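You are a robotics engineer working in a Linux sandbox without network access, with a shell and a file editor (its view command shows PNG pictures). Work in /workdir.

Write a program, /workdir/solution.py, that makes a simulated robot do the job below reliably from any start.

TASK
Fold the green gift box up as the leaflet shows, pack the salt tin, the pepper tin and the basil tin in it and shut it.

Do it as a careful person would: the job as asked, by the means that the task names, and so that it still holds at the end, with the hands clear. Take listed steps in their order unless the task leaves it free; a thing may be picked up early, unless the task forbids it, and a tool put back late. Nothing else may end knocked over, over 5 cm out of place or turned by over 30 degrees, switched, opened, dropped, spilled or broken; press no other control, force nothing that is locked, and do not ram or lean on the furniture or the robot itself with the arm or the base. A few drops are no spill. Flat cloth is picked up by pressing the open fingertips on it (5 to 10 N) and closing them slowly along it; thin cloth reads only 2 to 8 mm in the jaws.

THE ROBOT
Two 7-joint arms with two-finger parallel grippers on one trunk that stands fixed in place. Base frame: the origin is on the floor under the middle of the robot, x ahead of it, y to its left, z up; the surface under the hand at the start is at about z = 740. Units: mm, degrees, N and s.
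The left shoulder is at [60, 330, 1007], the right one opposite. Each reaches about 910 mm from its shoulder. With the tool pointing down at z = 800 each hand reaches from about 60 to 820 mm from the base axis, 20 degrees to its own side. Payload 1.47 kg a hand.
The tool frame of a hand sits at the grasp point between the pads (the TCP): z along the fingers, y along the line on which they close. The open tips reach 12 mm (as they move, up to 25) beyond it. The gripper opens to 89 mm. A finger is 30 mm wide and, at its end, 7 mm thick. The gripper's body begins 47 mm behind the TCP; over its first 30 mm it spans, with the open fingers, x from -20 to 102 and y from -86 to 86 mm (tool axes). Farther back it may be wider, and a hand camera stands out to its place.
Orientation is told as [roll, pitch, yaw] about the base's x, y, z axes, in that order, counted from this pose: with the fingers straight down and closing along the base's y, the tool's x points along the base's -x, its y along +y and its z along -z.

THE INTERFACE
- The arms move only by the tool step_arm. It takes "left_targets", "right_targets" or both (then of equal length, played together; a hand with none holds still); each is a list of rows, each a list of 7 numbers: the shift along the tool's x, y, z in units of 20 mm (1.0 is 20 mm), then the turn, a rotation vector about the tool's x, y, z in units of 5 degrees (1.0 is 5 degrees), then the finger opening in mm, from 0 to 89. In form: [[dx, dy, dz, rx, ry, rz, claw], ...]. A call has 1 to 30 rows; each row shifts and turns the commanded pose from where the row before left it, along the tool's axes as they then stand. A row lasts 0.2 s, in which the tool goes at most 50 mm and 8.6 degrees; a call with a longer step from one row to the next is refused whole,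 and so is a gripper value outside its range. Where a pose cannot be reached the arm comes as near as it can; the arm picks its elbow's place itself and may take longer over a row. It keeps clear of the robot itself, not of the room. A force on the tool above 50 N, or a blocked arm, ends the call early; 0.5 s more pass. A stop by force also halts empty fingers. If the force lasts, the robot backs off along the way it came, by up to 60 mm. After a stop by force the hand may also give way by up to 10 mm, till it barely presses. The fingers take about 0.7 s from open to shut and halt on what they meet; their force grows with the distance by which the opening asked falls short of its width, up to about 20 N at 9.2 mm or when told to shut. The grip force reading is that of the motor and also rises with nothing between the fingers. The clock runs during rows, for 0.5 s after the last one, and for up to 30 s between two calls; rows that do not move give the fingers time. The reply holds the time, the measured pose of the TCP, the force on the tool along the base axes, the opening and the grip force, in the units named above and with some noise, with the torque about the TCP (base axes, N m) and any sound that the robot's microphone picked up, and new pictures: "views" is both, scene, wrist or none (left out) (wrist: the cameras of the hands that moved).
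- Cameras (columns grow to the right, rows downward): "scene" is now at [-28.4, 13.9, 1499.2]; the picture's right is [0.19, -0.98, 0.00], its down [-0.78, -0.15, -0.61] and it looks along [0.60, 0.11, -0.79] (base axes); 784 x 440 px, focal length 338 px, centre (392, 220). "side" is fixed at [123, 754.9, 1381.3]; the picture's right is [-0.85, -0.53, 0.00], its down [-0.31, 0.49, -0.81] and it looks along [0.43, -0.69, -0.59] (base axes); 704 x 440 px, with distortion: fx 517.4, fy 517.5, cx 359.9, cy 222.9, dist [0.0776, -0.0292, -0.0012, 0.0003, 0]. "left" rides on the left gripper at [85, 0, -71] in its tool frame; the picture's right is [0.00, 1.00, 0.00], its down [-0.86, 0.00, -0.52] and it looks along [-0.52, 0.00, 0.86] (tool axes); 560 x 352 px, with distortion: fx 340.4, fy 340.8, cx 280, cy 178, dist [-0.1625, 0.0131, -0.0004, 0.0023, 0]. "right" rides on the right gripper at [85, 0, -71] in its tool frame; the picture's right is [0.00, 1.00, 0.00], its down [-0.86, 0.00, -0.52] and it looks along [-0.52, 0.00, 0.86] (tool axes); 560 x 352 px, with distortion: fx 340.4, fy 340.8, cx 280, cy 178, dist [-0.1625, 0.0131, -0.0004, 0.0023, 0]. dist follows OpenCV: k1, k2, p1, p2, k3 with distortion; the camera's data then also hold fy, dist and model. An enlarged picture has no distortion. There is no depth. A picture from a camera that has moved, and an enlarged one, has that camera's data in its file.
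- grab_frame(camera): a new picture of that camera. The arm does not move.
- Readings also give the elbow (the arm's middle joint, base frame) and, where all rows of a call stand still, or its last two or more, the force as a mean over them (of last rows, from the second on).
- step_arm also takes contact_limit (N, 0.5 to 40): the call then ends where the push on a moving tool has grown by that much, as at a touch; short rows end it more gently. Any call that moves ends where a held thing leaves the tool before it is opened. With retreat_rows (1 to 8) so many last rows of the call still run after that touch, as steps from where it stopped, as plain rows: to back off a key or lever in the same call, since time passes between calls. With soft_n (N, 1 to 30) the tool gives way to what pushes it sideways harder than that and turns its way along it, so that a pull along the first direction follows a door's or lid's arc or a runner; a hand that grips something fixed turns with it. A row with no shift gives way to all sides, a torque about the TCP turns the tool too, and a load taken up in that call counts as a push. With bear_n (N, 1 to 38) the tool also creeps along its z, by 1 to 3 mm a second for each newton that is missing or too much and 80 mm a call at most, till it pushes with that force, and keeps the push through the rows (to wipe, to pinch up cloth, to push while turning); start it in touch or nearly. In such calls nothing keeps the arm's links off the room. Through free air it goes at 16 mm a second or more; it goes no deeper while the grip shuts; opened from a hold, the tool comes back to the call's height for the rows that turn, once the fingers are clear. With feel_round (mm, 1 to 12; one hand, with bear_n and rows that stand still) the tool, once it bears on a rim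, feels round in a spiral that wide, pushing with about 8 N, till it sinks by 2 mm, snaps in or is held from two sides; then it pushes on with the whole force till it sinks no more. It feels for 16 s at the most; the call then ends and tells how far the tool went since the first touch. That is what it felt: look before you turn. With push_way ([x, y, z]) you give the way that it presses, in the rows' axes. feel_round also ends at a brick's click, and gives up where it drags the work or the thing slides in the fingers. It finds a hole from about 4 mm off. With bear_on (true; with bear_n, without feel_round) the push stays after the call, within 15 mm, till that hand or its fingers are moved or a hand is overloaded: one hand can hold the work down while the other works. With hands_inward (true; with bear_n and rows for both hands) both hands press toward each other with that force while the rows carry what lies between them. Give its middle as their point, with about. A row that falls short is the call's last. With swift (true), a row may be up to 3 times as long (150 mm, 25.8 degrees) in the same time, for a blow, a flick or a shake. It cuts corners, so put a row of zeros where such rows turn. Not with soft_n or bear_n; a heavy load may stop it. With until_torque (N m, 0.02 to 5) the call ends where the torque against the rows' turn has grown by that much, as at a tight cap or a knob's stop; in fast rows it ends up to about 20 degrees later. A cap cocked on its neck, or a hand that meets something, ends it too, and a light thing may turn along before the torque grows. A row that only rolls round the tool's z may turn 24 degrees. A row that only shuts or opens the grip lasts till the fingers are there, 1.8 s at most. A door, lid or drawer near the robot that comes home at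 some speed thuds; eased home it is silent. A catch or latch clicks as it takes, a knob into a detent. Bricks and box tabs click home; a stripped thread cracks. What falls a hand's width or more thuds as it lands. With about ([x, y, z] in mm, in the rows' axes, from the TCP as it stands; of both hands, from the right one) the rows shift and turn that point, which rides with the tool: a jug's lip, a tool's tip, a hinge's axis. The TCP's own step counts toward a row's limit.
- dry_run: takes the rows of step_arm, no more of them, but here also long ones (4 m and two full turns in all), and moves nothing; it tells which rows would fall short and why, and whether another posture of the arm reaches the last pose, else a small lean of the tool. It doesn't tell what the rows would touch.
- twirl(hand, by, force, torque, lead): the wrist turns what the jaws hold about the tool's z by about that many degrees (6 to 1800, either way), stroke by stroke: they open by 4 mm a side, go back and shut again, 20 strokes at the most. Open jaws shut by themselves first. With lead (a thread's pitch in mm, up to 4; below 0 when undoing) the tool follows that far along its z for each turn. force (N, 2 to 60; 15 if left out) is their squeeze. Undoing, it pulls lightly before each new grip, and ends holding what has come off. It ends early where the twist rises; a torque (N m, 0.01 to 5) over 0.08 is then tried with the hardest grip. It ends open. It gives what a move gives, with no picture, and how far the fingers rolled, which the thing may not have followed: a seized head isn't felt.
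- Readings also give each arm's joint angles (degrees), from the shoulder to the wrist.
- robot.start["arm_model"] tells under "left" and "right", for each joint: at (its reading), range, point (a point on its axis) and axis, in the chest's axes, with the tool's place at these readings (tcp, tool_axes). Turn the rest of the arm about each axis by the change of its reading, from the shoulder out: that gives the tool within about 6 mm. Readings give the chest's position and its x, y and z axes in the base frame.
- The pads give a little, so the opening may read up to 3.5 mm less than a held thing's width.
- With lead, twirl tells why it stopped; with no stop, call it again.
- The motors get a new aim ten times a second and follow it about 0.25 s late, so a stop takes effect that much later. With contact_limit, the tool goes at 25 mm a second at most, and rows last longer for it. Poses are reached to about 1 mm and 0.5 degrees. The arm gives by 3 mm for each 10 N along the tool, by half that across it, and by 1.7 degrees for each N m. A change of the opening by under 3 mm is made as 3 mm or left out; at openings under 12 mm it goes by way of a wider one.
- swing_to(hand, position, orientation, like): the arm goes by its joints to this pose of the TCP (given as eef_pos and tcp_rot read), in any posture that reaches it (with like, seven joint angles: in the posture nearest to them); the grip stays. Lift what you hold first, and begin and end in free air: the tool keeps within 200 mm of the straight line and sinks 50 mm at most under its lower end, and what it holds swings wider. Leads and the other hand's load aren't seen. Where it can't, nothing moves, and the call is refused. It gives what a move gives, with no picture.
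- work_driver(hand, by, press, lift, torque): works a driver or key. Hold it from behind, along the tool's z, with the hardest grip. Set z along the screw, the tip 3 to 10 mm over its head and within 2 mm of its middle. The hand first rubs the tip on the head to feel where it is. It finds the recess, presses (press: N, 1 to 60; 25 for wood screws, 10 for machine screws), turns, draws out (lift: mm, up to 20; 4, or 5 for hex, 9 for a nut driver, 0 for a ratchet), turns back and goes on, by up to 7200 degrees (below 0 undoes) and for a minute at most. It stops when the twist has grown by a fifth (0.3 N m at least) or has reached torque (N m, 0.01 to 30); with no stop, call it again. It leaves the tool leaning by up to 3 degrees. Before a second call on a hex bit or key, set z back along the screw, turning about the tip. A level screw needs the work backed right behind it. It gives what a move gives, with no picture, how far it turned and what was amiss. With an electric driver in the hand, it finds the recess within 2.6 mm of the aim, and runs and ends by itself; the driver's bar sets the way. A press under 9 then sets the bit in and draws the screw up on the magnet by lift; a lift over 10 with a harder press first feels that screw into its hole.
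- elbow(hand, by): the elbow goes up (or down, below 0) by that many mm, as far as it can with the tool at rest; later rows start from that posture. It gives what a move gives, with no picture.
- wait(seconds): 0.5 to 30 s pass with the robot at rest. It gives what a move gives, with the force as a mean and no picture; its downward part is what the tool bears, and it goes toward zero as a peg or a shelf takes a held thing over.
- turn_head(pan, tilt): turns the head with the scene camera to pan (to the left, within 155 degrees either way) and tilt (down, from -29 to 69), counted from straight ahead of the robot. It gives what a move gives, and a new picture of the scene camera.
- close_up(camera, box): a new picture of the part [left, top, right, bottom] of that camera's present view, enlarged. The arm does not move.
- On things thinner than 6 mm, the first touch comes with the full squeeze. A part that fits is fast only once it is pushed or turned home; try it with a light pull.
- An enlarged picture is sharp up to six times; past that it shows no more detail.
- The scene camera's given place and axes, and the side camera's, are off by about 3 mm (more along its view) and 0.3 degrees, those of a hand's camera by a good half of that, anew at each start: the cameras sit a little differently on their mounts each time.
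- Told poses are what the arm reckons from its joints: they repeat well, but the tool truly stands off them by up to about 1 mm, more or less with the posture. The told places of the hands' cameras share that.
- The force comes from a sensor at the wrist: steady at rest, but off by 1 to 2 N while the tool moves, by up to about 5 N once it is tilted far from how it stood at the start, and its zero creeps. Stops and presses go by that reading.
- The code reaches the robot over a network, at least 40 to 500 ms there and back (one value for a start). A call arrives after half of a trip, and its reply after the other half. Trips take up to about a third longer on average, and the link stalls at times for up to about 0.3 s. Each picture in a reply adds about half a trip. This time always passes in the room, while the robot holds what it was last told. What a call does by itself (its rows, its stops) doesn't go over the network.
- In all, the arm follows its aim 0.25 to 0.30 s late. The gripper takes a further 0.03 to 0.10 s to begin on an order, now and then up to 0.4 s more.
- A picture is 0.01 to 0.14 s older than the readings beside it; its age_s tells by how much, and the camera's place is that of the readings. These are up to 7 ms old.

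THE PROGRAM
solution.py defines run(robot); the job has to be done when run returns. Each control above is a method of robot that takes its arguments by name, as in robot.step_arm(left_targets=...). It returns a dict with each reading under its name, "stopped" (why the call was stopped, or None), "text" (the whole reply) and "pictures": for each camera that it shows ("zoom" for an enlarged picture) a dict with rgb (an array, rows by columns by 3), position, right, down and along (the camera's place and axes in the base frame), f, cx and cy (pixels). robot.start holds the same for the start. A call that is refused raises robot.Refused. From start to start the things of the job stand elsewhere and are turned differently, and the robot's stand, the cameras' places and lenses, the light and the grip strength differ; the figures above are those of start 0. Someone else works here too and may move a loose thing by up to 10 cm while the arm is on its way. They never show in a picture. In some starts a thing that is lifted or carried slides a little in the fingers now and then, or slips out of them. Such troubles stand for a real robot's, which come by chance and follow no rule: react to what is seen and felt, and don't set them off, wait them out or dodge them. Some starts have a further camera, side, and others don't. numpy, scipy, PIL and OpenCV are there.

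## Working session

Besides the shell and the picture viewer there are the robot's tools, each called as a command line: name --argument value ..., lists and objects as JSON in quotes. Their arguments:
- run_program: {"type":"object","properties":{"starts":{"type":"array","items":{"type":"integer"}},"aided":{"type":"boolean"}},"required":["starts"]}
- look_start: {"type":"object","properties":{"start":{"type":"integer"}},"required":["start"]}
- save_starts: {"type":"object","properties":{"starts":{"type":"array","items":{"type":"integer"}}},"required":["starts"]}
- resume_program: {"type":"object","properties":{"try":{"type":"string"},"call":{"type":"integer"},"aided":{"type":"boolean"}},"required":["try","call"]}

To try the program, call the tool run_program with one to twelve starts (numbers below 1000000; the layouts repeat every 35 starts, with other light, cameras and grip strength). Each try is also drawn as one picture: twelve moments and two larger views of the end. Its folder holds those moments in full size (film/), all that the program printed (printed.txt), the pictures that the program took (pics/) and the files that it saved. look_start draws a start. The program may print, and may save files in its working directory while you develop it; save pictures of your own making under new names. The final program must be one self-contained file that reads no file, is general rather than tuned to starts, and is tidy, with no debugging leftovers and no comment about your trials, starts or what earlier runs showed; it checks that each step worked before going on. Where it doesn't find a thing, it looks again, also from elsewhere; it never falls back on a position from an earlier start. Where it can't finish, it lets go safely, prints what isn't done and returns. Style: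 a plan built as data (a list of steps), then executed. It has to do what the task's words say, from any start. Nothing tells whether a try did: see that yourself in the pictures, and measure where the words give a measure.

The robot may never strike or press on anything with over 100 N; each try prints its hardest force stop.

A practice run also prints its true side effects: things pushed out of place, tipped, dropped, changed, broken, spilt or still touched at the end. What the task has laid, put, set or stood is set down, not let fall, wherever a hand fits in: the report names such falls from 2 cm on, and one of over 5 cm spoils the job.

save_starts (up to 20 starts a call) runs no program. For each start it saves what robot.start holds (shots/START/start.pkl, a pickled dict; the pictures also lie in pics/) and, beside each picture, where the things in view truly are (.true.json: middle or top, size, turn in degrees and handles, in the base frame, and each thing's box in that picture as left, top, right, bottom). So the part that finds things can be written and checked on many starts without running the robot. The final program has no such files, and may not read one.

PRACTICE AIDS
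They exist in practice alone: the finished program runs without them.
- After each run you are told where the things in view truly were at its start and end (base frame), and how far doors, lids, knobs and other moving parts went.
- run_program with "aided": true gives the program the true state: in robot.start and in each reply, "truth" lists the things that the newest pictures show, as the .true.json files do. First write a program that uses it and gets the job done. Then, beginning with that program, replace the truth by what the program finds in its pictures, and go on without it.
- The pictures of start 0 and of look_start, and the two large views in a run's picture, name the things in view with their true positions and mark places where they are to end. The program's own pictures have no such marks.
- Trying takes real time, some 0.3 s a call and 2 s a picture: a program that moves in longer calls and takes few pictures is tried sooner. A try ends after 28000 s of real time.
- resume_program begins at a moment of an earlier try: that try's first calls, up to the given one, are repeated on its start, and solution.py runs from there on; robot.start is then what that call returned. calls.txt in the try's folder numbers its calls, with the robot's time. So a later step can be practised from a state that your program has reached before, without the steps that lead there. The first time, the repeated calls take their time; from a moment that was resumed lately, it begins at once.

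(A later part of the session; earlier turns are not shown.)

```bash
cd /workdir; ls; ls src dev; wc -l src/* dev/*.py; cat src/a_geom.py
```

```text
dev
pics
runs
shots
solution.py
src
start0
dev:
e1.py
e10.py
e11.py
e12.py
e13.py
e14.py
e15.py
e16.py
e17.py
e18.py
e19.py
e2.py
e20.py
e21.py
e22.py
e23.py
e24.py
e25.py
e26.py
e27.py
e28.py
e29.py
e3.py
e4.py
e5.py
e6.py
e7.py
e8.py
e9.py
geo.py
kin.py
layouts.pkl
lib0.py
lib1.py
mont.py
off.py
pr.sh
s_back.py
s_ears.py
s_edge.py
s_front.py
s_lid.py
s_shift.py
s_side.py
s_tin.py
t1.py
t2.py
t3.py
t4.py
t5.py
t6.py
util.py
v1.py
v2.py
v3.py
v4.py
v5.py

src:
a_geom.py
b_sight.py
c_arms.py
d_job.py
  169 src/a_geom.py
  204 src/b_sight.py
  197 src/c_arms.py
  124 src/d_job.py
   30 dev/e1.py
    5 dev/e10.py
   23 dev/e11.py
   30 dev/e12.py
    6 dev/e13.py
    3 dev/e14.py
    7 dev/e15.py
    5 dev/e16.py
   14 dev/e17.py
   11 dev/e18.py
    9 dev/e19.py
   14 dev/e2.py
   10 dev/e20.py
    8 dev/e21.py
   13 dev/e22.py
   10 dev/e23.py
    9 dev/e24.py
    6 dev/e25.py
   13 dev/e26.py
    6 dev/e27.py
    7 dev/e28.py
    5 dev/e29.py
   23 dev/e3.py
   28 dev/e4.py
   42 dev/e5.py
   44 dev/e6.py
   33 dev/e7.py
   28 dev/e8.py
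   26 dev/e9.py
   47 dev/geo.py
   27 dev/kin.py
  101 dev/lib0.py
   72 dev/lib1.py
   11 dev/mont.py
   14 dev/off.py
   41 dev/s_back.py
   31 dev/s_ears.py
   27 dev/s_edge.py
   34 dev/s_front.py
   57 dev/s_lid.py
   27 dev/s_shift.py
   59 dev/s_side.py
   25 dev/s_tin.py
   13 dev/t1.py
   12 dev/t2.py
   11 dev/t3.py
   16 dev/t4.py
    4 dev/t5.py
   10 dev/t6.py
    6 dev/util.py
   12 dev/v1.py
   16 dev/v2.py
   19 dev/v3.py
   15 dev/v4.py
   18 dev/v5.py
 1887 total
"""Folds the green gift box as its leaflet shows, packs the three tins in it and shuts it.

Units are mm, degrees and N. The box frame has its origin under the middle of the box's
floor: u runs to the right, v toward the lid and z up. Creased card springs back to about
0.6 of the angle it was bent to, so every flap is bent well past its place.
"""
import re
from collections import namedtuple

import cv2
import numpy as np
from scipy.spatial.transform import Rotation

TABLE_Z = 740.0
CARD = 2.6
LEFT, RIGHT = "left", "right"
HANDS = (LEFT, RIGHT)
SIGN = {LEFT: -1, RIGHT: 1}
OTHER = {LEFT: RIGHT, RIGHT: LEFT}
X, Y, Z = np.eye(3)
TOOL_DOWN = np.diag([-1.0, 1.0, -1.0])


class Trouble(Exception):
    """A move or a look did not go as planned."""


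# ---------------------------------------------------------------- geometry

def vec(*values):
    return np.array(values, float)


def sin(angle):
    return np.sin(np.radians(angle))


def cos(angle):
    return np.cos(np.radians(angle))


def tan(angle):
    return np.tan(np.radians(angle))


def norm(vector):
    return float(np.linalg.norm(vector))


def wrap(angle, period=360):
    return (angle + period / 2) % period - period / 2


def span(start, end, step):
    """Values from start to end, both included, at most step apart."""
    return np.linspace(start, end, int(np.ceil(abs(end - start) / step)) + 1)


def turn_about(axis, angle):
    return cv2.Rodrigues(np.asarray(axis, float) * np.radians(angle) / norm(axis))[0]


def from_rpy(roll, pitch, yaw):
    return Rotation.from_euler("xyz", [roll, pitch, yaw], degrees=True).as_matrix() @ TOOL_DOWN


def to_rpy(axes):
    return Rotation.from_matrix(axes @ TOOL_DOWN).as_euler("xyz", degrees=True).tolist()


def tool_axes(along, camera_side):
    """Tool axes with the fingers along a direction and the hand's camera toward another."""
    z = along / norm(along)
    x = camera_side - z * (camera_side @ z)
    x = x / norm(x)
    return np.c_[x, np.cross(z, x), z]


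def tip_reach(gap):
    """How far the fingertips stand beyond the TCP at an opening."""
    return float(np.interp(gap, [0, 10, 20, 40, 60, 75, 89], [24.6, 25.2, 25.3, 24.2, 21.3, 17.6, 12.3]))


class Place(namedtuple("Place", "x y yaw")):
    """Where a thing lies on the table. The box at yaw 0 has its front wall toward the robot."""

    @property
    def origin(self):
        return vec(self.x, self.y, TABLE_Z)

    @property
    def axes(self):
        return turn_about(Z, self.yaw - 90)

    def points(self, local):
        return self.origin + np.asarray(local, float) @ self.axes.T

    def local(self, points):
        return (np.asarray(points, float) - self.origin) @ self.axes


# ---------------------------------------------------------------- the blank and the tins

Panel = namedtuple("Panel", "parent hinge axis outline")


def blank_panels():
    """The panels of the flat blank, parents first; each turns inward about its hinge."""
    def whole(half):
        return half + [(-u, v) for u, v in half[::-1]]

    panels = {
        "floor": (None, (0, 0), (1, 0), whole([(88.3, -54), (88.3, 54)])),
        "front": ("floor", (0, -54), (-1, 0), whole([(4, -107.5), (10, -116.5), (85, -116.5), (85, -54)])),
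        "back": ("floor", (0, 54), (1, 0), whole([(85, 54), (85, 117)])),
        "lid": ("back", (0, 117), (1, 0), whole([(77, 117), (77, 222)])),
        "tuck": ("lid", (0, 222), (1, 0), whole([(72, 222), (72, 258), (66, 272), (52, 278)])),
    }
    ear = [(85, 56.5), (134.5, 56.5), (134.5, 98.5), (109, 112.5), (85, 114)]
    wing = [(77, 120), (88, 122), (100, 129), (112, 140), (130, 164), (130, 196), (77, 215)]
    for side, sign in SIGN.items():
        for name, parent, hinge, outline in (
                ("front ear", "front", 85, [(u, -v) for u, v in ear]),
                ("back ear", "back", 85, ear),
                ("outer", "floor", 88.3, [(88.3, -55), (151.3, -55), (151.3, 55), (88.3, 55)]),
                ("top", f"{side} outer", 151.3, [(151.3, -55), (158.2, -55), (158.2, 55), (151.3, 55)]),
                ("inner", f"{side} top", 158.2, [(158.2, -51), (219.5, -48), (219.5, 48), (158.2, 51)]),
                ("wing", "lid", 77, wing)):
            panels[f"{side} {name}"] = (parent, (sign * hinge, 0), (0, -sign),
                                        [(sign * u, v) for u, v in outline])
    result = {}
    for name, (parent, hinge, axis, outline) in panels.items():
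        corners = np.c_[np.array(outline, float), np.full(len(outline), CARD / 2)]
        if np.cross(corners, np.roll(corners, -1, 0))[:, 2].sum() < 0:
            corners = corners[::-1]
        result[name] = Panel(parent, vec(*hinge, CARD / 2), vec(*axis, 0), corners)
    return result


def cut_edges(name):
    """Which edges of a panel are cut, and so show the brown core, rather than creased."""
    outline = PANELS[name].outline
    middles = (outline + np.roll(outline, -1, 0)) / 2
    cut = np.ones(len(outline), bool)
    for other, panel in PANELS.items():
        if other == name or panel.parent == name:
            cut &= np.linalg.norm(np.cross(middles - panel.hinge, panel.axis), axis=1) > 0.5
    return cut


def panel_frames(place, angles):
    """The turn and shift that take each panel from the flat blank to the base frame."""
    frames = {}
    for name, panel in PANELS.items():
        turn, shift = frames.get(panel.parent, (place.axes, place.origin))
        if angles.get(name):
            fold = turn_about(panel.axis, angles[name])
            turn, shift = turn @ fold, shift + turn @ (panel.hinge - fold @ panel.hinge)
        frames[name] = turn, shift
    return frames


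PANELS = blank_panels()
CUT = {name: cut_edges(name) for name in PANELS}
BLANK_RIM = np.vstack([np.linspace(a, b, int(norm(b - a) / 12) + 2) for panel in PANELS.values()
                       for a, b in zip(panel.outline, np.roll(panel.outline, -1, 0))])
TINS = ("salt", "pepper", "basil")
TIN_SIZE = vec(40, 70, 18)
TIN_CORNERS = np.array([(u, v, z) for u in (-.5, .5) for v in (-.5, .5) for z in (0, 1)]) * TIN_SIZE
```

```bash
cd /workdir; cat src/b_sight.py
```

```text
# ---------------------------------------------------------------- sight

def ramp(values, low, high):
    return np.clip((values - low) / (high - low), 0, 1)


class View:
    """A picture with its camera, its colours balanced so that the table is white."""

    def __init__(self, picture, shift=(0, 0, 0), turn=np.eye(3)):
        self.position = np.array(picture["position"], float) + shift
        self.axes = turn @ np.c_[picture["right"], picture["down"], picture["along"]]
        self.focal = vec(picture["f"], picture.get("fy", picture["f"]))
        self.centre = vec(picture["cx"], picture["cy"])
        self.bend = picture.get("dist", (0, 0))[:2]
        rgb = cv2.GaussianBlur(picture["rgb"].astype(np.float32), (0, 0), 0.8) + 4
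        pixels = rgb[::4, ::4].reshape(-1, 3)
        low, high = np.percentile(pixels[:, 2], (70, 90))
        pixels = pixels[(pixels[:, 2] >= low) & (pixels[:, 2] <= high)]
        self.rgb = rgb / np.median(pixels, 0)
        self.size = rgb.shape[1::-1]

    def project(self, points):
        local = (points - self.position) @ self.axes
        flat = local[..., :2] / np.maximum(local[..., 2:], 1)
        r2 = np.minimum((flat ** 2).sum(-1, keepdims=True), 2)
        return flat * (1 + self.bend[0] * r2 + self.bend[1] * r2 ** 2) * self.focal + self.centre

    def from_above(self, image, xs, ys, z=TABLE_Z):
        """The image laid on a level plane: rows follow xs and columns ys."""
        grid = np.stack(np.meshgrid(xs, ys, [z], indexing="ij"), -1)[:, :, 0]
        return cv2.remap(image, (self.project(grid) - 0.5).astype(np.float32), None, cv2.INTER_LINEAR)

    def polygon(self, points):
        return np.round((self.project(points) - 0.5) * 16).astype(np.int32)

    def green(self):
        r, g, b = cv2.split(self.rgb)
        return ramp(1 - np.maximum(r, b) / g, 0.10, 0.22) * ramp(b / g, 0.2, 0.35) * (1 - ramp(b / g, 0.9, 1))

    def brown(self):
        r, g, b = cv2.split(self.rgb)
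        return ramp(1 - b / r, 0.12, 0.28) * ramp(r / g, 0.9, 1.05)

    def dark(self):
        return 1 - ramp(self.rgb.max(2), 0.2, 0.35)

    def tin_colour(self, tin):
        r, g, b = cv2.split(self.rgb)
        if tin == "salt":
            return ramp(b / np.maximum(r / 1.1, g), 1.12, 1.35) * ramp(b / r, 1.15, 1.4) * ramp(b, 0.15, 0.25)
        if tin == "pepper":
            return ramp(r / np.maximum(g, b), 1.2, 1.6) * ramp(b / g, 0.68, 0.85) * ramp(r, 0.1, 0.18)
        return ramp(g / b, 1.35, 1.8) * ramp(r / g, 0.95, 1.05) * ramp(g, 0.12, 0.2)


def climb(score, values, moves, rounds, passes=4):
    """Coordinate search. A move is a direction in the values; a round is (step, reach in steps)."""
    values = np.array(values, float)
    best = score(values)
    for step, reach in rounds:
        for _ in range(passes):
            before = best
            for move in moves:
                start = values
                for k in (*range(-reach, 0), *range(1, reach + 1)):
                    tried = start + move * step * k
                    result = score(tried)
                    if result > best:
                        best, values = result, tried
            if best == before:
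                break
    return values, best


class BoxMatch:
    """Scores a drawing of the box against the green faces and brown cut edges in a picture."""

    def __init__(self, view):
        self.view = view
        green, brown, dark = view.green(), view.brown(), view.dark()
        self.green = green
        face = np.maximum(2 * green - 1, np.maximum(brown, dark) - 1).astype(np.float32)
        self.face = cv2.GaussianBlur(face, (0, 0), 1.5)
        self.edge = (self.face + 6 * cv2.GaussianBlur(brown, (0, 0), 1.5) - 0.5).astype(np.float32)

    def draw(self, place, angles):
        view, canvas, layers = self.view, np.zeros(self.green.shape, np.uint8), []
        for name, (turn, shift) in panel_frames(place, angles).items():
            corners = PANELS[name].outline @ turn.T + shift
            depth = np.inf if name == "floor" else norm(corners.mean(0) - view.position)
            layers.append((depth, name, corners, turn[:, 2]))
        for _, name, corners, normal in sorted(layers, key=lambda layer: -layer[0]):
            sight = view.position - corners
            half = normal * np.copysign(CARD / 2, sight[0] @ normal)
            near, far = view.polygon(np.array([corners + half, corners - half]))
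            facing = (np.cross(np.roll(corners, -1, 0) - corners, normal) * sight).sum(1) > 0
            cv2.fillPoly(canvas, [near], 1, shift=4)
            for i in np.flatnonzero(facing):
                j = (i + 1) % len(near)
                cv2.fillConvexPoly(canvas, np.array([near[i], near[j], far[j], far[i]]),
                                   2 if CUT[name][i] else 1, shift=4)
        return canvas

    def score(self, place, angles):
        canvas = self.draw(place, angles)
        return float(np.vdot(self.face, canvas == 1) + np.vdot(self.edge, canvas == 2))

    def agreement(self, place, angles):
        """The share of the drawn faces that is green in the picture."""
        faces = self.draw(place, angles) == 1
        return float(self.green[faces].mean()) if faces.sum() > 500 else 0.0


def fit_box(match, place, angles, free):
    """Refines the box's place, and the angles named in free within their (low, high) limits."""
    names = list(free)
    low, high = np.array([free[name] for name in names]).reshape(-1, 2).T

    def score(values):
        if (values[3:] < low).any() or (values[3:] > high).any():
            return -np.inf
        return match.score(Place(*values[:3]), {**angles, **dict(zip(names, values[3:]))})

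    unit = np.eye(3 + len(names))
    slides, folds = [unit[0], unit[1], unit[2] * 0.5], list(unit[3:] * 1.5)
    chained = [folds[i] - folds[names.index(PANELS[name].parent)] for i, name in enumerate(names)
               if PANELS[name].parent in names and PANELS[name].axis[0]]
    values = [*place, *np.clip([angles[name] for name in names], low, high)]
    values, _ = climb(score, values, slides, ((4, 3), (1.5, 2)))
    values, _ = climb(score, values, folds + chained, ((2, 60),), passes=2)
    values, _ = climb(score, values, slides + folds + chained, ((1.5, 3), (0.6, 2), (0.25, 1)))
    return Place(*values[:3]), {**angles, **dict(zip(names, values[3:]))}


def search_box(view, table, angles):
    """Finds the box's outline anywhere on the table, at any yaw."""
    xs, ys = np.arange(-150, 1250, 5.0), np.arange(-900, 900, 5.0)
    seen = view.from_above(2 * view.green() - 1, xs, ys).astype(np.float32)
    seen[xs > table.front + 600] = 0
    best, middle = (-np.inf, None), vec(table.front + 200, 0, TABLE_Z)
    for yaw in range(-180, 180, 4):
        pattern = np.zeros((141, 141), np.float32)
        for name, (turn, shift) in panel_frames(Place(*middle[:2], yaw), angles).items():
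            rays = PANELS[name].outline @ turn.T + shift - view.position
            shadow = view.position + rays * (TABLE_Z - view.position[2]) / rays[:, 2:] - middle
            cv2.fillPoly(pattern, [np.round(shadow[:, 1::-1] / 5 + 70).astype(np.int32)], 1)
        _, score, _, (column, row) = cv2.minMaxLoc(cv2.matchTemplate(seen, pattern, cv2.TM_CCORR))
        if score > best[0]:
            best = score, Place(xs[row + 70], ys[column + 70], yaw)
    return best[1]


Table = namedtuple("Table", "front left right")


def find_table(view):
    """The front and side edges of the white table, which stands square to the robot."""
    xs, ys = np.arange(200, 700, 1.0), np.arange(-620, 620, 2.0)
    blue = np.log(view.from_above(view.rgb[..., 2].copy(), xs, ys) + 0.02)
    blue = np.ma.masked_where(view.from_above(view.green(), xs, ys) > 0.3, blue)
    along = np.ma.median(blue[:, abs(ys) < 270], 1).filled(0)
    rise = int(np.argmax((along[16:] - along[:-16])[:280])) + 8
    top = np.median(along[rise + 25:rise + 45])
    front = xs[rise + 25 - np.argmax(along[rise + 25::-1] < top - 0.1)]
    across = np.ma.median(blue[(xs > front + 15) & (xs < front + 200)], 0).filled(0)
    fall, middles = across[:-8] - across[8:], ys[4:-4]
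    left = middles[np.argmax(np.where(middles > 200, fall, -9))]
    right = middles[np.argmin(np.where(middles < -200, fall, 9))]
    return Table(front, left, right)


def spot_tin(view, tin, region, floor=0.0):
    """Roughly where a tin's colour is strongest within a region (x0, x1, y0, y1), or None."""
    xs, ys = np.arange(region[0], region[1], 2.0), np.arange(region[2], region[3], 2.0)
    seen = view.from_above(view.tin_colour(tin), xs, ys, TABLE_Z + floor + TIN_SIZE[2] / 2)
    weight = cv2.GaussianBlur(seen, (0, 0), 12, borderType=cv2.BORDER_CONSTANT)
    row, column = np.unravel_index(np.argmax(weight), weight.shape)
    return Place(xs[row], ys[column], 0) if weight[row, column] > 0.02 else None


def fit_tin(view, tin, near, floor=0.0):
    """The place of a tin that lies flat near a spot, found by its coloured rim and sides, or None."""
    colour = view.tin_colour(tin).astype(np.float32)
    evidence = colour - np.float32(0.25) * (view.rgb.min(2) > 0.45)
    label = TIN_CORNERS[[1, 3, 7, 5]] * (0.8, 0.88, 1)

    def drawing(values):
        place, canvas = Place(*values), np.zeros(colour.shape, np.uint8)
        cv2.fillConvexPoly(canvas, cv2.convexHull(view.polygon(place.points(TIN_CORNERS + Z * floor))), 1, shift=4)
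        cv2.fillConvexPoly(canvas, view.polygon(place.points(label + Z * floor)), 2, shift=4)
        return canvas

    def score(values):
        canvas = drawing(values)
        return float(np.vdot(evidence, canvas == 1) + 0.3 * np.vdot(colour, canvas == 2))

    moves = np.diag([1, 1, 2.0])
    rough = [climb(score, (near.x, near.y, yaw), moves, ((4, 3),)) for yaw in range(0, 180, 30)]
    values, _ = climb(score, max(rough, key=lambda fit: fit[1])[0], moves, ((1.5, 2), (0.5, 2)))
    rim = drawing(values) == 1
    return Place(*values) if rim.any() and colour[rim].mean() > 0.3 else None
```

```bash
cd /workdir; cat src/c_arms.py; cat src/d_job.py
```

```text
# ---------------------------------------------------------------- arms

class Pose(namedtuple("Pose", "point axes gap")):
    """A place of the TCP, the tool's axes and the finger opening."""

    def moved(self, offset):
        return self._replace(point=self.point + offset)

    def opened(self, gap):
        return self._replace(gap=gap)


def tip_pose(tip, axes, gap=0):
    """The pose that has the middle between the fingertips at a point."""
    return Pose(tip - axes[:, 2] * tip_reach(gap), axes, gap)


def shoulder_distance(hand, point):
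    return norm(vec(point[0] - 60, point[1] + SIGN[hand] * 330))


class Arms:
    """Moves the hands through poses given in the base frame."""

    REST_JOINTS = [105.0, -45.0, -95.0, 130.0, -45.0, 65.0, -90.0]

    def __init__(self, robot):
        self.robot = robot
        self.reading = dict(robot.start)
        self.clicks = 0
        self.aim = {hand: self.measured(hand, min(self.gap(hand), 89)) for hand in HANDS}

    def call(self, control, **arguments):
        try:
            reply = getattr(self.robot, control)(**arguments)
        except self.robot.Refused as refusal:
            raise Trouble(f"{control} was refused: {refusal}") from None
        self.reading.update(reply)
        self.clicks += reply["text"].count("click")
        return reply

    def gap(self, hand):
        return max(float(self.reading[f"{hand}_finger_gap"]), 0.0)

    def force(self, hand):
        return vec(*self.reading[f"{hand}_wrist_force"])

    def measured(self, hand, gap):
        """Where the hand is, less what the arm gives under its load."""
        axes = from_rpy(*self.reading[f"{hand}_tcp_rot"])
        give = axes @ (axes.T @ self.force(hand) * (0.15, 0.15, 0.3))
        return Pose(vec(*self.reading[f"{hand}_eef_pos"]) - give, axes, gap)

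    def path(self, hand, poses, step=40):
        """The poses with rows of at most step mm and 8 degrees between them."""
        rows, last = [], self.aim[hand]
        for pose in poses:
            shift = pose.point - last.point
            turn = Rotation.from_matrix(last.axes.T @ pose.axes).as_rotvec()
            count = max(1, int(np.ceil(max(norm(shift) / step, np.degrees(norm(turn)) / 8))))
            rows += [Pose(last.point + shift * t, last.axes @ Rotation.from_rotvec(turn * t).as_matrix(), pose.gap)
                     for t in np.arange(1, count + 1) / count]
            last = pose
        return rows

    def targets(self, hand, poses):
        rows, last = [], self.aim[hand]
        for pose in poses:
            shift = last.axes.T @ (pose.point - last.point)
            turn = Rotation.from_matrix(last.axes.T @ pose.axes).as_rotvec(degrees=True)
            rows.append([float(value) for value in (*shift / 20, *turn / 5, np.clip(pose.gap, 0, 89))])
            last = pose
        return rows

    def play(self, poses, step=40, loose=False, **options):
        """Moves hands together, each through its list of poses; tells whether a touch ended it."""
        while True:
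            paths = {hand: self.path(hand, way, step) for hand, way in poses.items()}
            length = max(map(len, paths.values()))
            paths = {hand: path + path[-1:] * (length - len(path)) for hand, path in paths.items()}
            rows = {f"{hand}_targets": self.targets(hand, path[:30]) for hand, path in paths.items()}
            reply = self.call("step_arm", **rows, **options)
            stop = reply["stopped"] or ""
            short = re.search(r"\(row (\d+):.*short by ([\d.]+) mm and ([\d.]+)", reply["text"])
            ended = re.search(r"row (\d+)", stop) or short
            done = int(ended[1]) if ended else min(length, 30)
            for hand, path in paths.items():
                last = path[done - 1]
                self.aim[hand] = self.measured(hand, last.gap) if ended or "bear_n" in options else last
            if "as much as was asked" in stop:
                return True
            if stop and "held thing" not in stop:
                raise Trouble(stop)
            if done == length:
                if short and not loose and (float(short[2]) > 8 or float(short[3]) > 6):
                    raise Trouble("a pose is out of reach")
                if not stop:
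                    return False
            if short:
                poses = {hand: path[done:] for hand, path in paths.items()}
                if norm(vec(*short.groups()[1:])) > 60:
                    if loose:
                        return False
                    raise Trouble("the way is out of reach")
            else:
                poses = {hand: path[done - bool(stop):] for hand, path in paths.items()}

    def move(self, hand, *poses, **options):
        return self.play({hand: poses}, **options)

    def shift(self, hand, offset, **options):
        return self.move(hand, self.aim[hand].moved(offset), **options)

    def grip(self, hand, gap):
        self.move(hand, *[self.aim[hand].opened(gap)] * 3)

    def pinch(self, hand, low, high, what):
        """Shuts the fingers and checks that something of the expected thickness is in them."""
        self.grip(hand, 0)
        self.wait(0.5)
        if not low <= self.gap(hand) <= high:
            raise Trouble(f"the {hand} hand missed {what}")

    def press(self, hand, force, rows=5, **options):
        down = (self.aim[hand].axes.T @ -Z).tolist()
        self.move(hand, *[self.aim[hand]] * rows, bear_n=force, push_way=down, **options)

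    def wait(self, seconds):
        self.call("wait", seconds=seconds)

    def lift(self, hand, height):
        rise = TABLE_Z + height - self.aim[hand].point[2]
        if rise > 1:
            self.shift(hand, Z * rise, loose=True)

    def approach(self, hand, pose, height):
        """Goes to a pose from above, travelling at least height over the table."""
        self.lift(hand, height)
        above = pose.moved(Z * max(0, TABLE_Z + height - pose.point[2]))
        self.move(hand, above, loose=True)
        self.move(hand, pose)

    def reaches(self, hand, *poses):
        reply = self.call("dry_run", **{f"{hand}_targets": self.targets(hand, poses)})
        return "fall short" not in reply["text"]

    def rest(self, *hands):
        """Takes the hands up and out of the head's view, each arm in its home posture."""
        for hand in hands:
            pose = Pose(vec(440, -SIGN[hand] * 340, TABLE_Z + 280), from_rpy(0, 0, -SIGN[hand] * 50),
                        self.aim[hand].gap)
            if norm(pose.point - self.aim[hand].point) > 1:
                self.lift(hand, 280)
                self.move(hand, pose, loose=True)
                self.call("swing_to", hand=hand, position=pose.point.tolist(),
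                          orientation=to_rpy(pose.axes), like=self.REST_JOINTS)
                self.aim[hand] = pose


Stance = namedtuple("Stance", "origin axes")


def rolled(place, hand, angle, pivot):
    """The box rolled about a line that runs along v, pivot mm out on a hand's side."""
    turn = turn_about(place.axes @ Y, SIGN[hand] * angle)
    point = place.points((SIGN[hand] * pivot, 0, 0))
    return Stance(point + turn @ (place.origin - point), turn @ place.axes)


class Side:
    """The box frame as one hand uses it, mirrored so that u grows toward that hand's side."""

    def __init__(self, hand, box):
        self.origin, self.axes = box.origin, box.axes * (SIGN[hand], 1, 1)

    def way(self, u, v, z):
        return self.axes @ vec(u, v, z)

    def tool(self, along, camera_side):
        return tool_axes(self.axes @ along, self.axes @ camera_side)

    def lean(self, turn=0, out=0, back=0):
        """Fingers down with the camera toward the robot, turned inward, then leant out and back."""
        along = -vec(tan(out), tan(back), 1)
        axis = np.cross(-Z, along) / norm(along)
        tilt = turn_about(axis, np.degrees(np.arcsin(norm(axis)))) if norm(axis) > 1e-6 else np.eye(3)
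        return self.tool(along, tilt @ vec(-sin(turn), -cos(turn), 0))

    def pose(self, tip, axes, gap=0, facing=None):
        """The fingertips' middle at tip, or their corner that stands out toward facing."""
        point = self.origin + self.axes @ np.asarray(tip, float)
        if facing is not None:
            corner = np.clip(8 * axes.T @ self.way(*facing), -1, 1)
            point = point - axes @ (corner * (15.5, gap / 2 + 6, 0))
        return tip_pose(point, axes, gap)


# ---------------------------------------------------------------- what is known of the job

WORK = Place(490, 0, 0)
WALL_LIMITS = (-10, 115)


class Job:
    """The arms, and the state of the table, the box and the tins as last seen."""

    def __init__(self, robot):
        self.arms = Arms(robot)
        self.head = None
        self.head_error = np.zeros(3), np.eye(3)
        self.table = self.place = None
        self.angles = dict.fromkeys(PANELS, 0.0)
        self.tins = {}
        self.packed = []
        self.latched = set()
        self.overbend = {}
        self.calibrated = False

    def side(self, hand):
        return Side(hand, self.place)

    def head_view(self, points):
        """An enlarged picture from the head that takes in the points."""
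        pixels = self.head.project(np.asarray(points, float))
        low, high = np.maximum(pixels.min(0), 0), np.minimum(pixels.max(0), self.head.size)
        reply = self.arms.call("close_up", camera="scene", box=[int(edge) for edge in (*low, *high)])
        return View(reply["pictures"]["zoom"], *self.head_error)

    def hand_view(self, hand):
        return View(self.arms.call("grab_frame", camera=hand)["pictures"][hand])

    def table_view(self):
        front, left, right = self.table or (280, 520, -520)
        return self.head_view([(x, y, TABLE_Z) for x in (front - 70, front + 560) for y in (left + 30, right - 30)])

    def box_corners(self, place=None):
        frames = panel_frames(place or self.place, self.angles)
        return np.vstack([PANELS[name].outline @ turn.T + shift for name, (turn, shift) in frames.items()])

    def look(self, free=None):
        """Measures the box's place, and the angles named in free within their limits."""
        for _ in range(3):
            corners = self.box_corners()
            match = BoxMatch(self.head_view(np.vstack([corners + (40, 40, 25), corners - (40, 40, 0)])))
            place, angles = fit_box(match, self.place, self.angles, free or {})
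            if match.agreement(place, angles) > 0.85 and norm(place.origin - self.place.origin) < 40:
                self.place, self.angles = place, angles
                return
            self.place = search_box(self.table_view(), self.table, self.angles)
        raise Trouble("the box is not seen as expected")

    def find_tins(self, tins):
        """Finds tins on the table; those that are hidden are sought with the hands' cameras."""
        region = (self.table.front - 10, self.table.front + 520, self.table.right - 10, self.table.left + 10)
        view = self.table_view()
        for tin in tins:
            place = spot_tin(view, tin, region)
            if place:
                around = place.points(TIN_CORNERS * (4, 2.3, 1))
                place = fit_tin(self.head_view(around), tin, place)
            self.tins[tin] = place or self.seek_tin(tin, region)

    def seek_tin(self, tin, region):
        for hand, x, y in ((hand, x, y) for x in (330, 560) for hand in HANDS for y in (60, 300)):
            self.arms.move(hand, Pose(vec(x, -SIGN[hand] * y, TABLE_Z + 290), from_rpy(0, 0, -SIGN[hand] * 10), 89))
            view = self.hand_view(hand)
            self.arms.rest(hand)
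            place = spot_tin(view, tin, region)
            place = place and fit_tin(view, tin, place)
            if place:
                return place
        raise Trouble(f"the {tin} tin is nowhere on the table")

    def top_angle(self, name, first, goal):
        """How far to bend a crease: a set angle at first, then more by what it fell short."""
        if name in self.overbend and self.angles[name] > 40:
            first = self.overbend[name] + (goal - self.angles[name]) / 0.6
        self.overbend[name] = min(first, 168)
        return self.overbend[name]


def survey(job):
    arms = job.arms
    arms.rest(*HANDS)
    job.head = View(arms.call("turn_head", pan=0, tilt=54)["pictures"]["scene"])
    job.table = None
    view = job.table_view()
    job.table = find_table(view)
    job.place = search_box(view, job.table, job.angles)
    job.look()
    job.find_tins(TINS)


def calibrate(job):
    """Takes the head camera's mounting error out.

    Each hand's camera sees the flat blank from two opposite sides, which cancels its own
    error; the head camera is then shifted and turned till it agrees with their mean.
    """
    arms, seen = job.arms, []
    for hand in HANDS:
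        for yaw in (0, 180):
            axes = from_rpy(0, 0, -SIGN[hand] * (yaw - 0.01))
            target = job.place.points((0, 25, 225))
            arms.move(hand, Pose(target + axes[:, 0] * 70, from_rpy(0, 0, -SIGN[hand] * (45 + yaw / 4)), 0),
                      Pose(target + axes[:, 0] * 70, axes, 0), loose=True)
            arms.wait(0.5)
            seen.append(fit_box(BoxMatch(job.hand_view(hand)), job.place, job.angles, {})[0])
        arms.rest(hand)
    if np.ptp(seen, axis=0).max() > 16:
        job.look()
        raise Trouble("the hands' cameras disagree about the blank")
    true = Place(*np.mean(seen, 0))
    job.head_error = np.zeros(3), np.eye(3)
    job.look()
    turn = turn_about(Z, true.yaw - job.place.yaw)
    shift = true.origin + turn @ (job.head.position - job.place.origin) - job.head.position
    job.head_error, job.place, job.calibrated = (shift, turn), true, True
    job.table = find_table(job.table_view())
```

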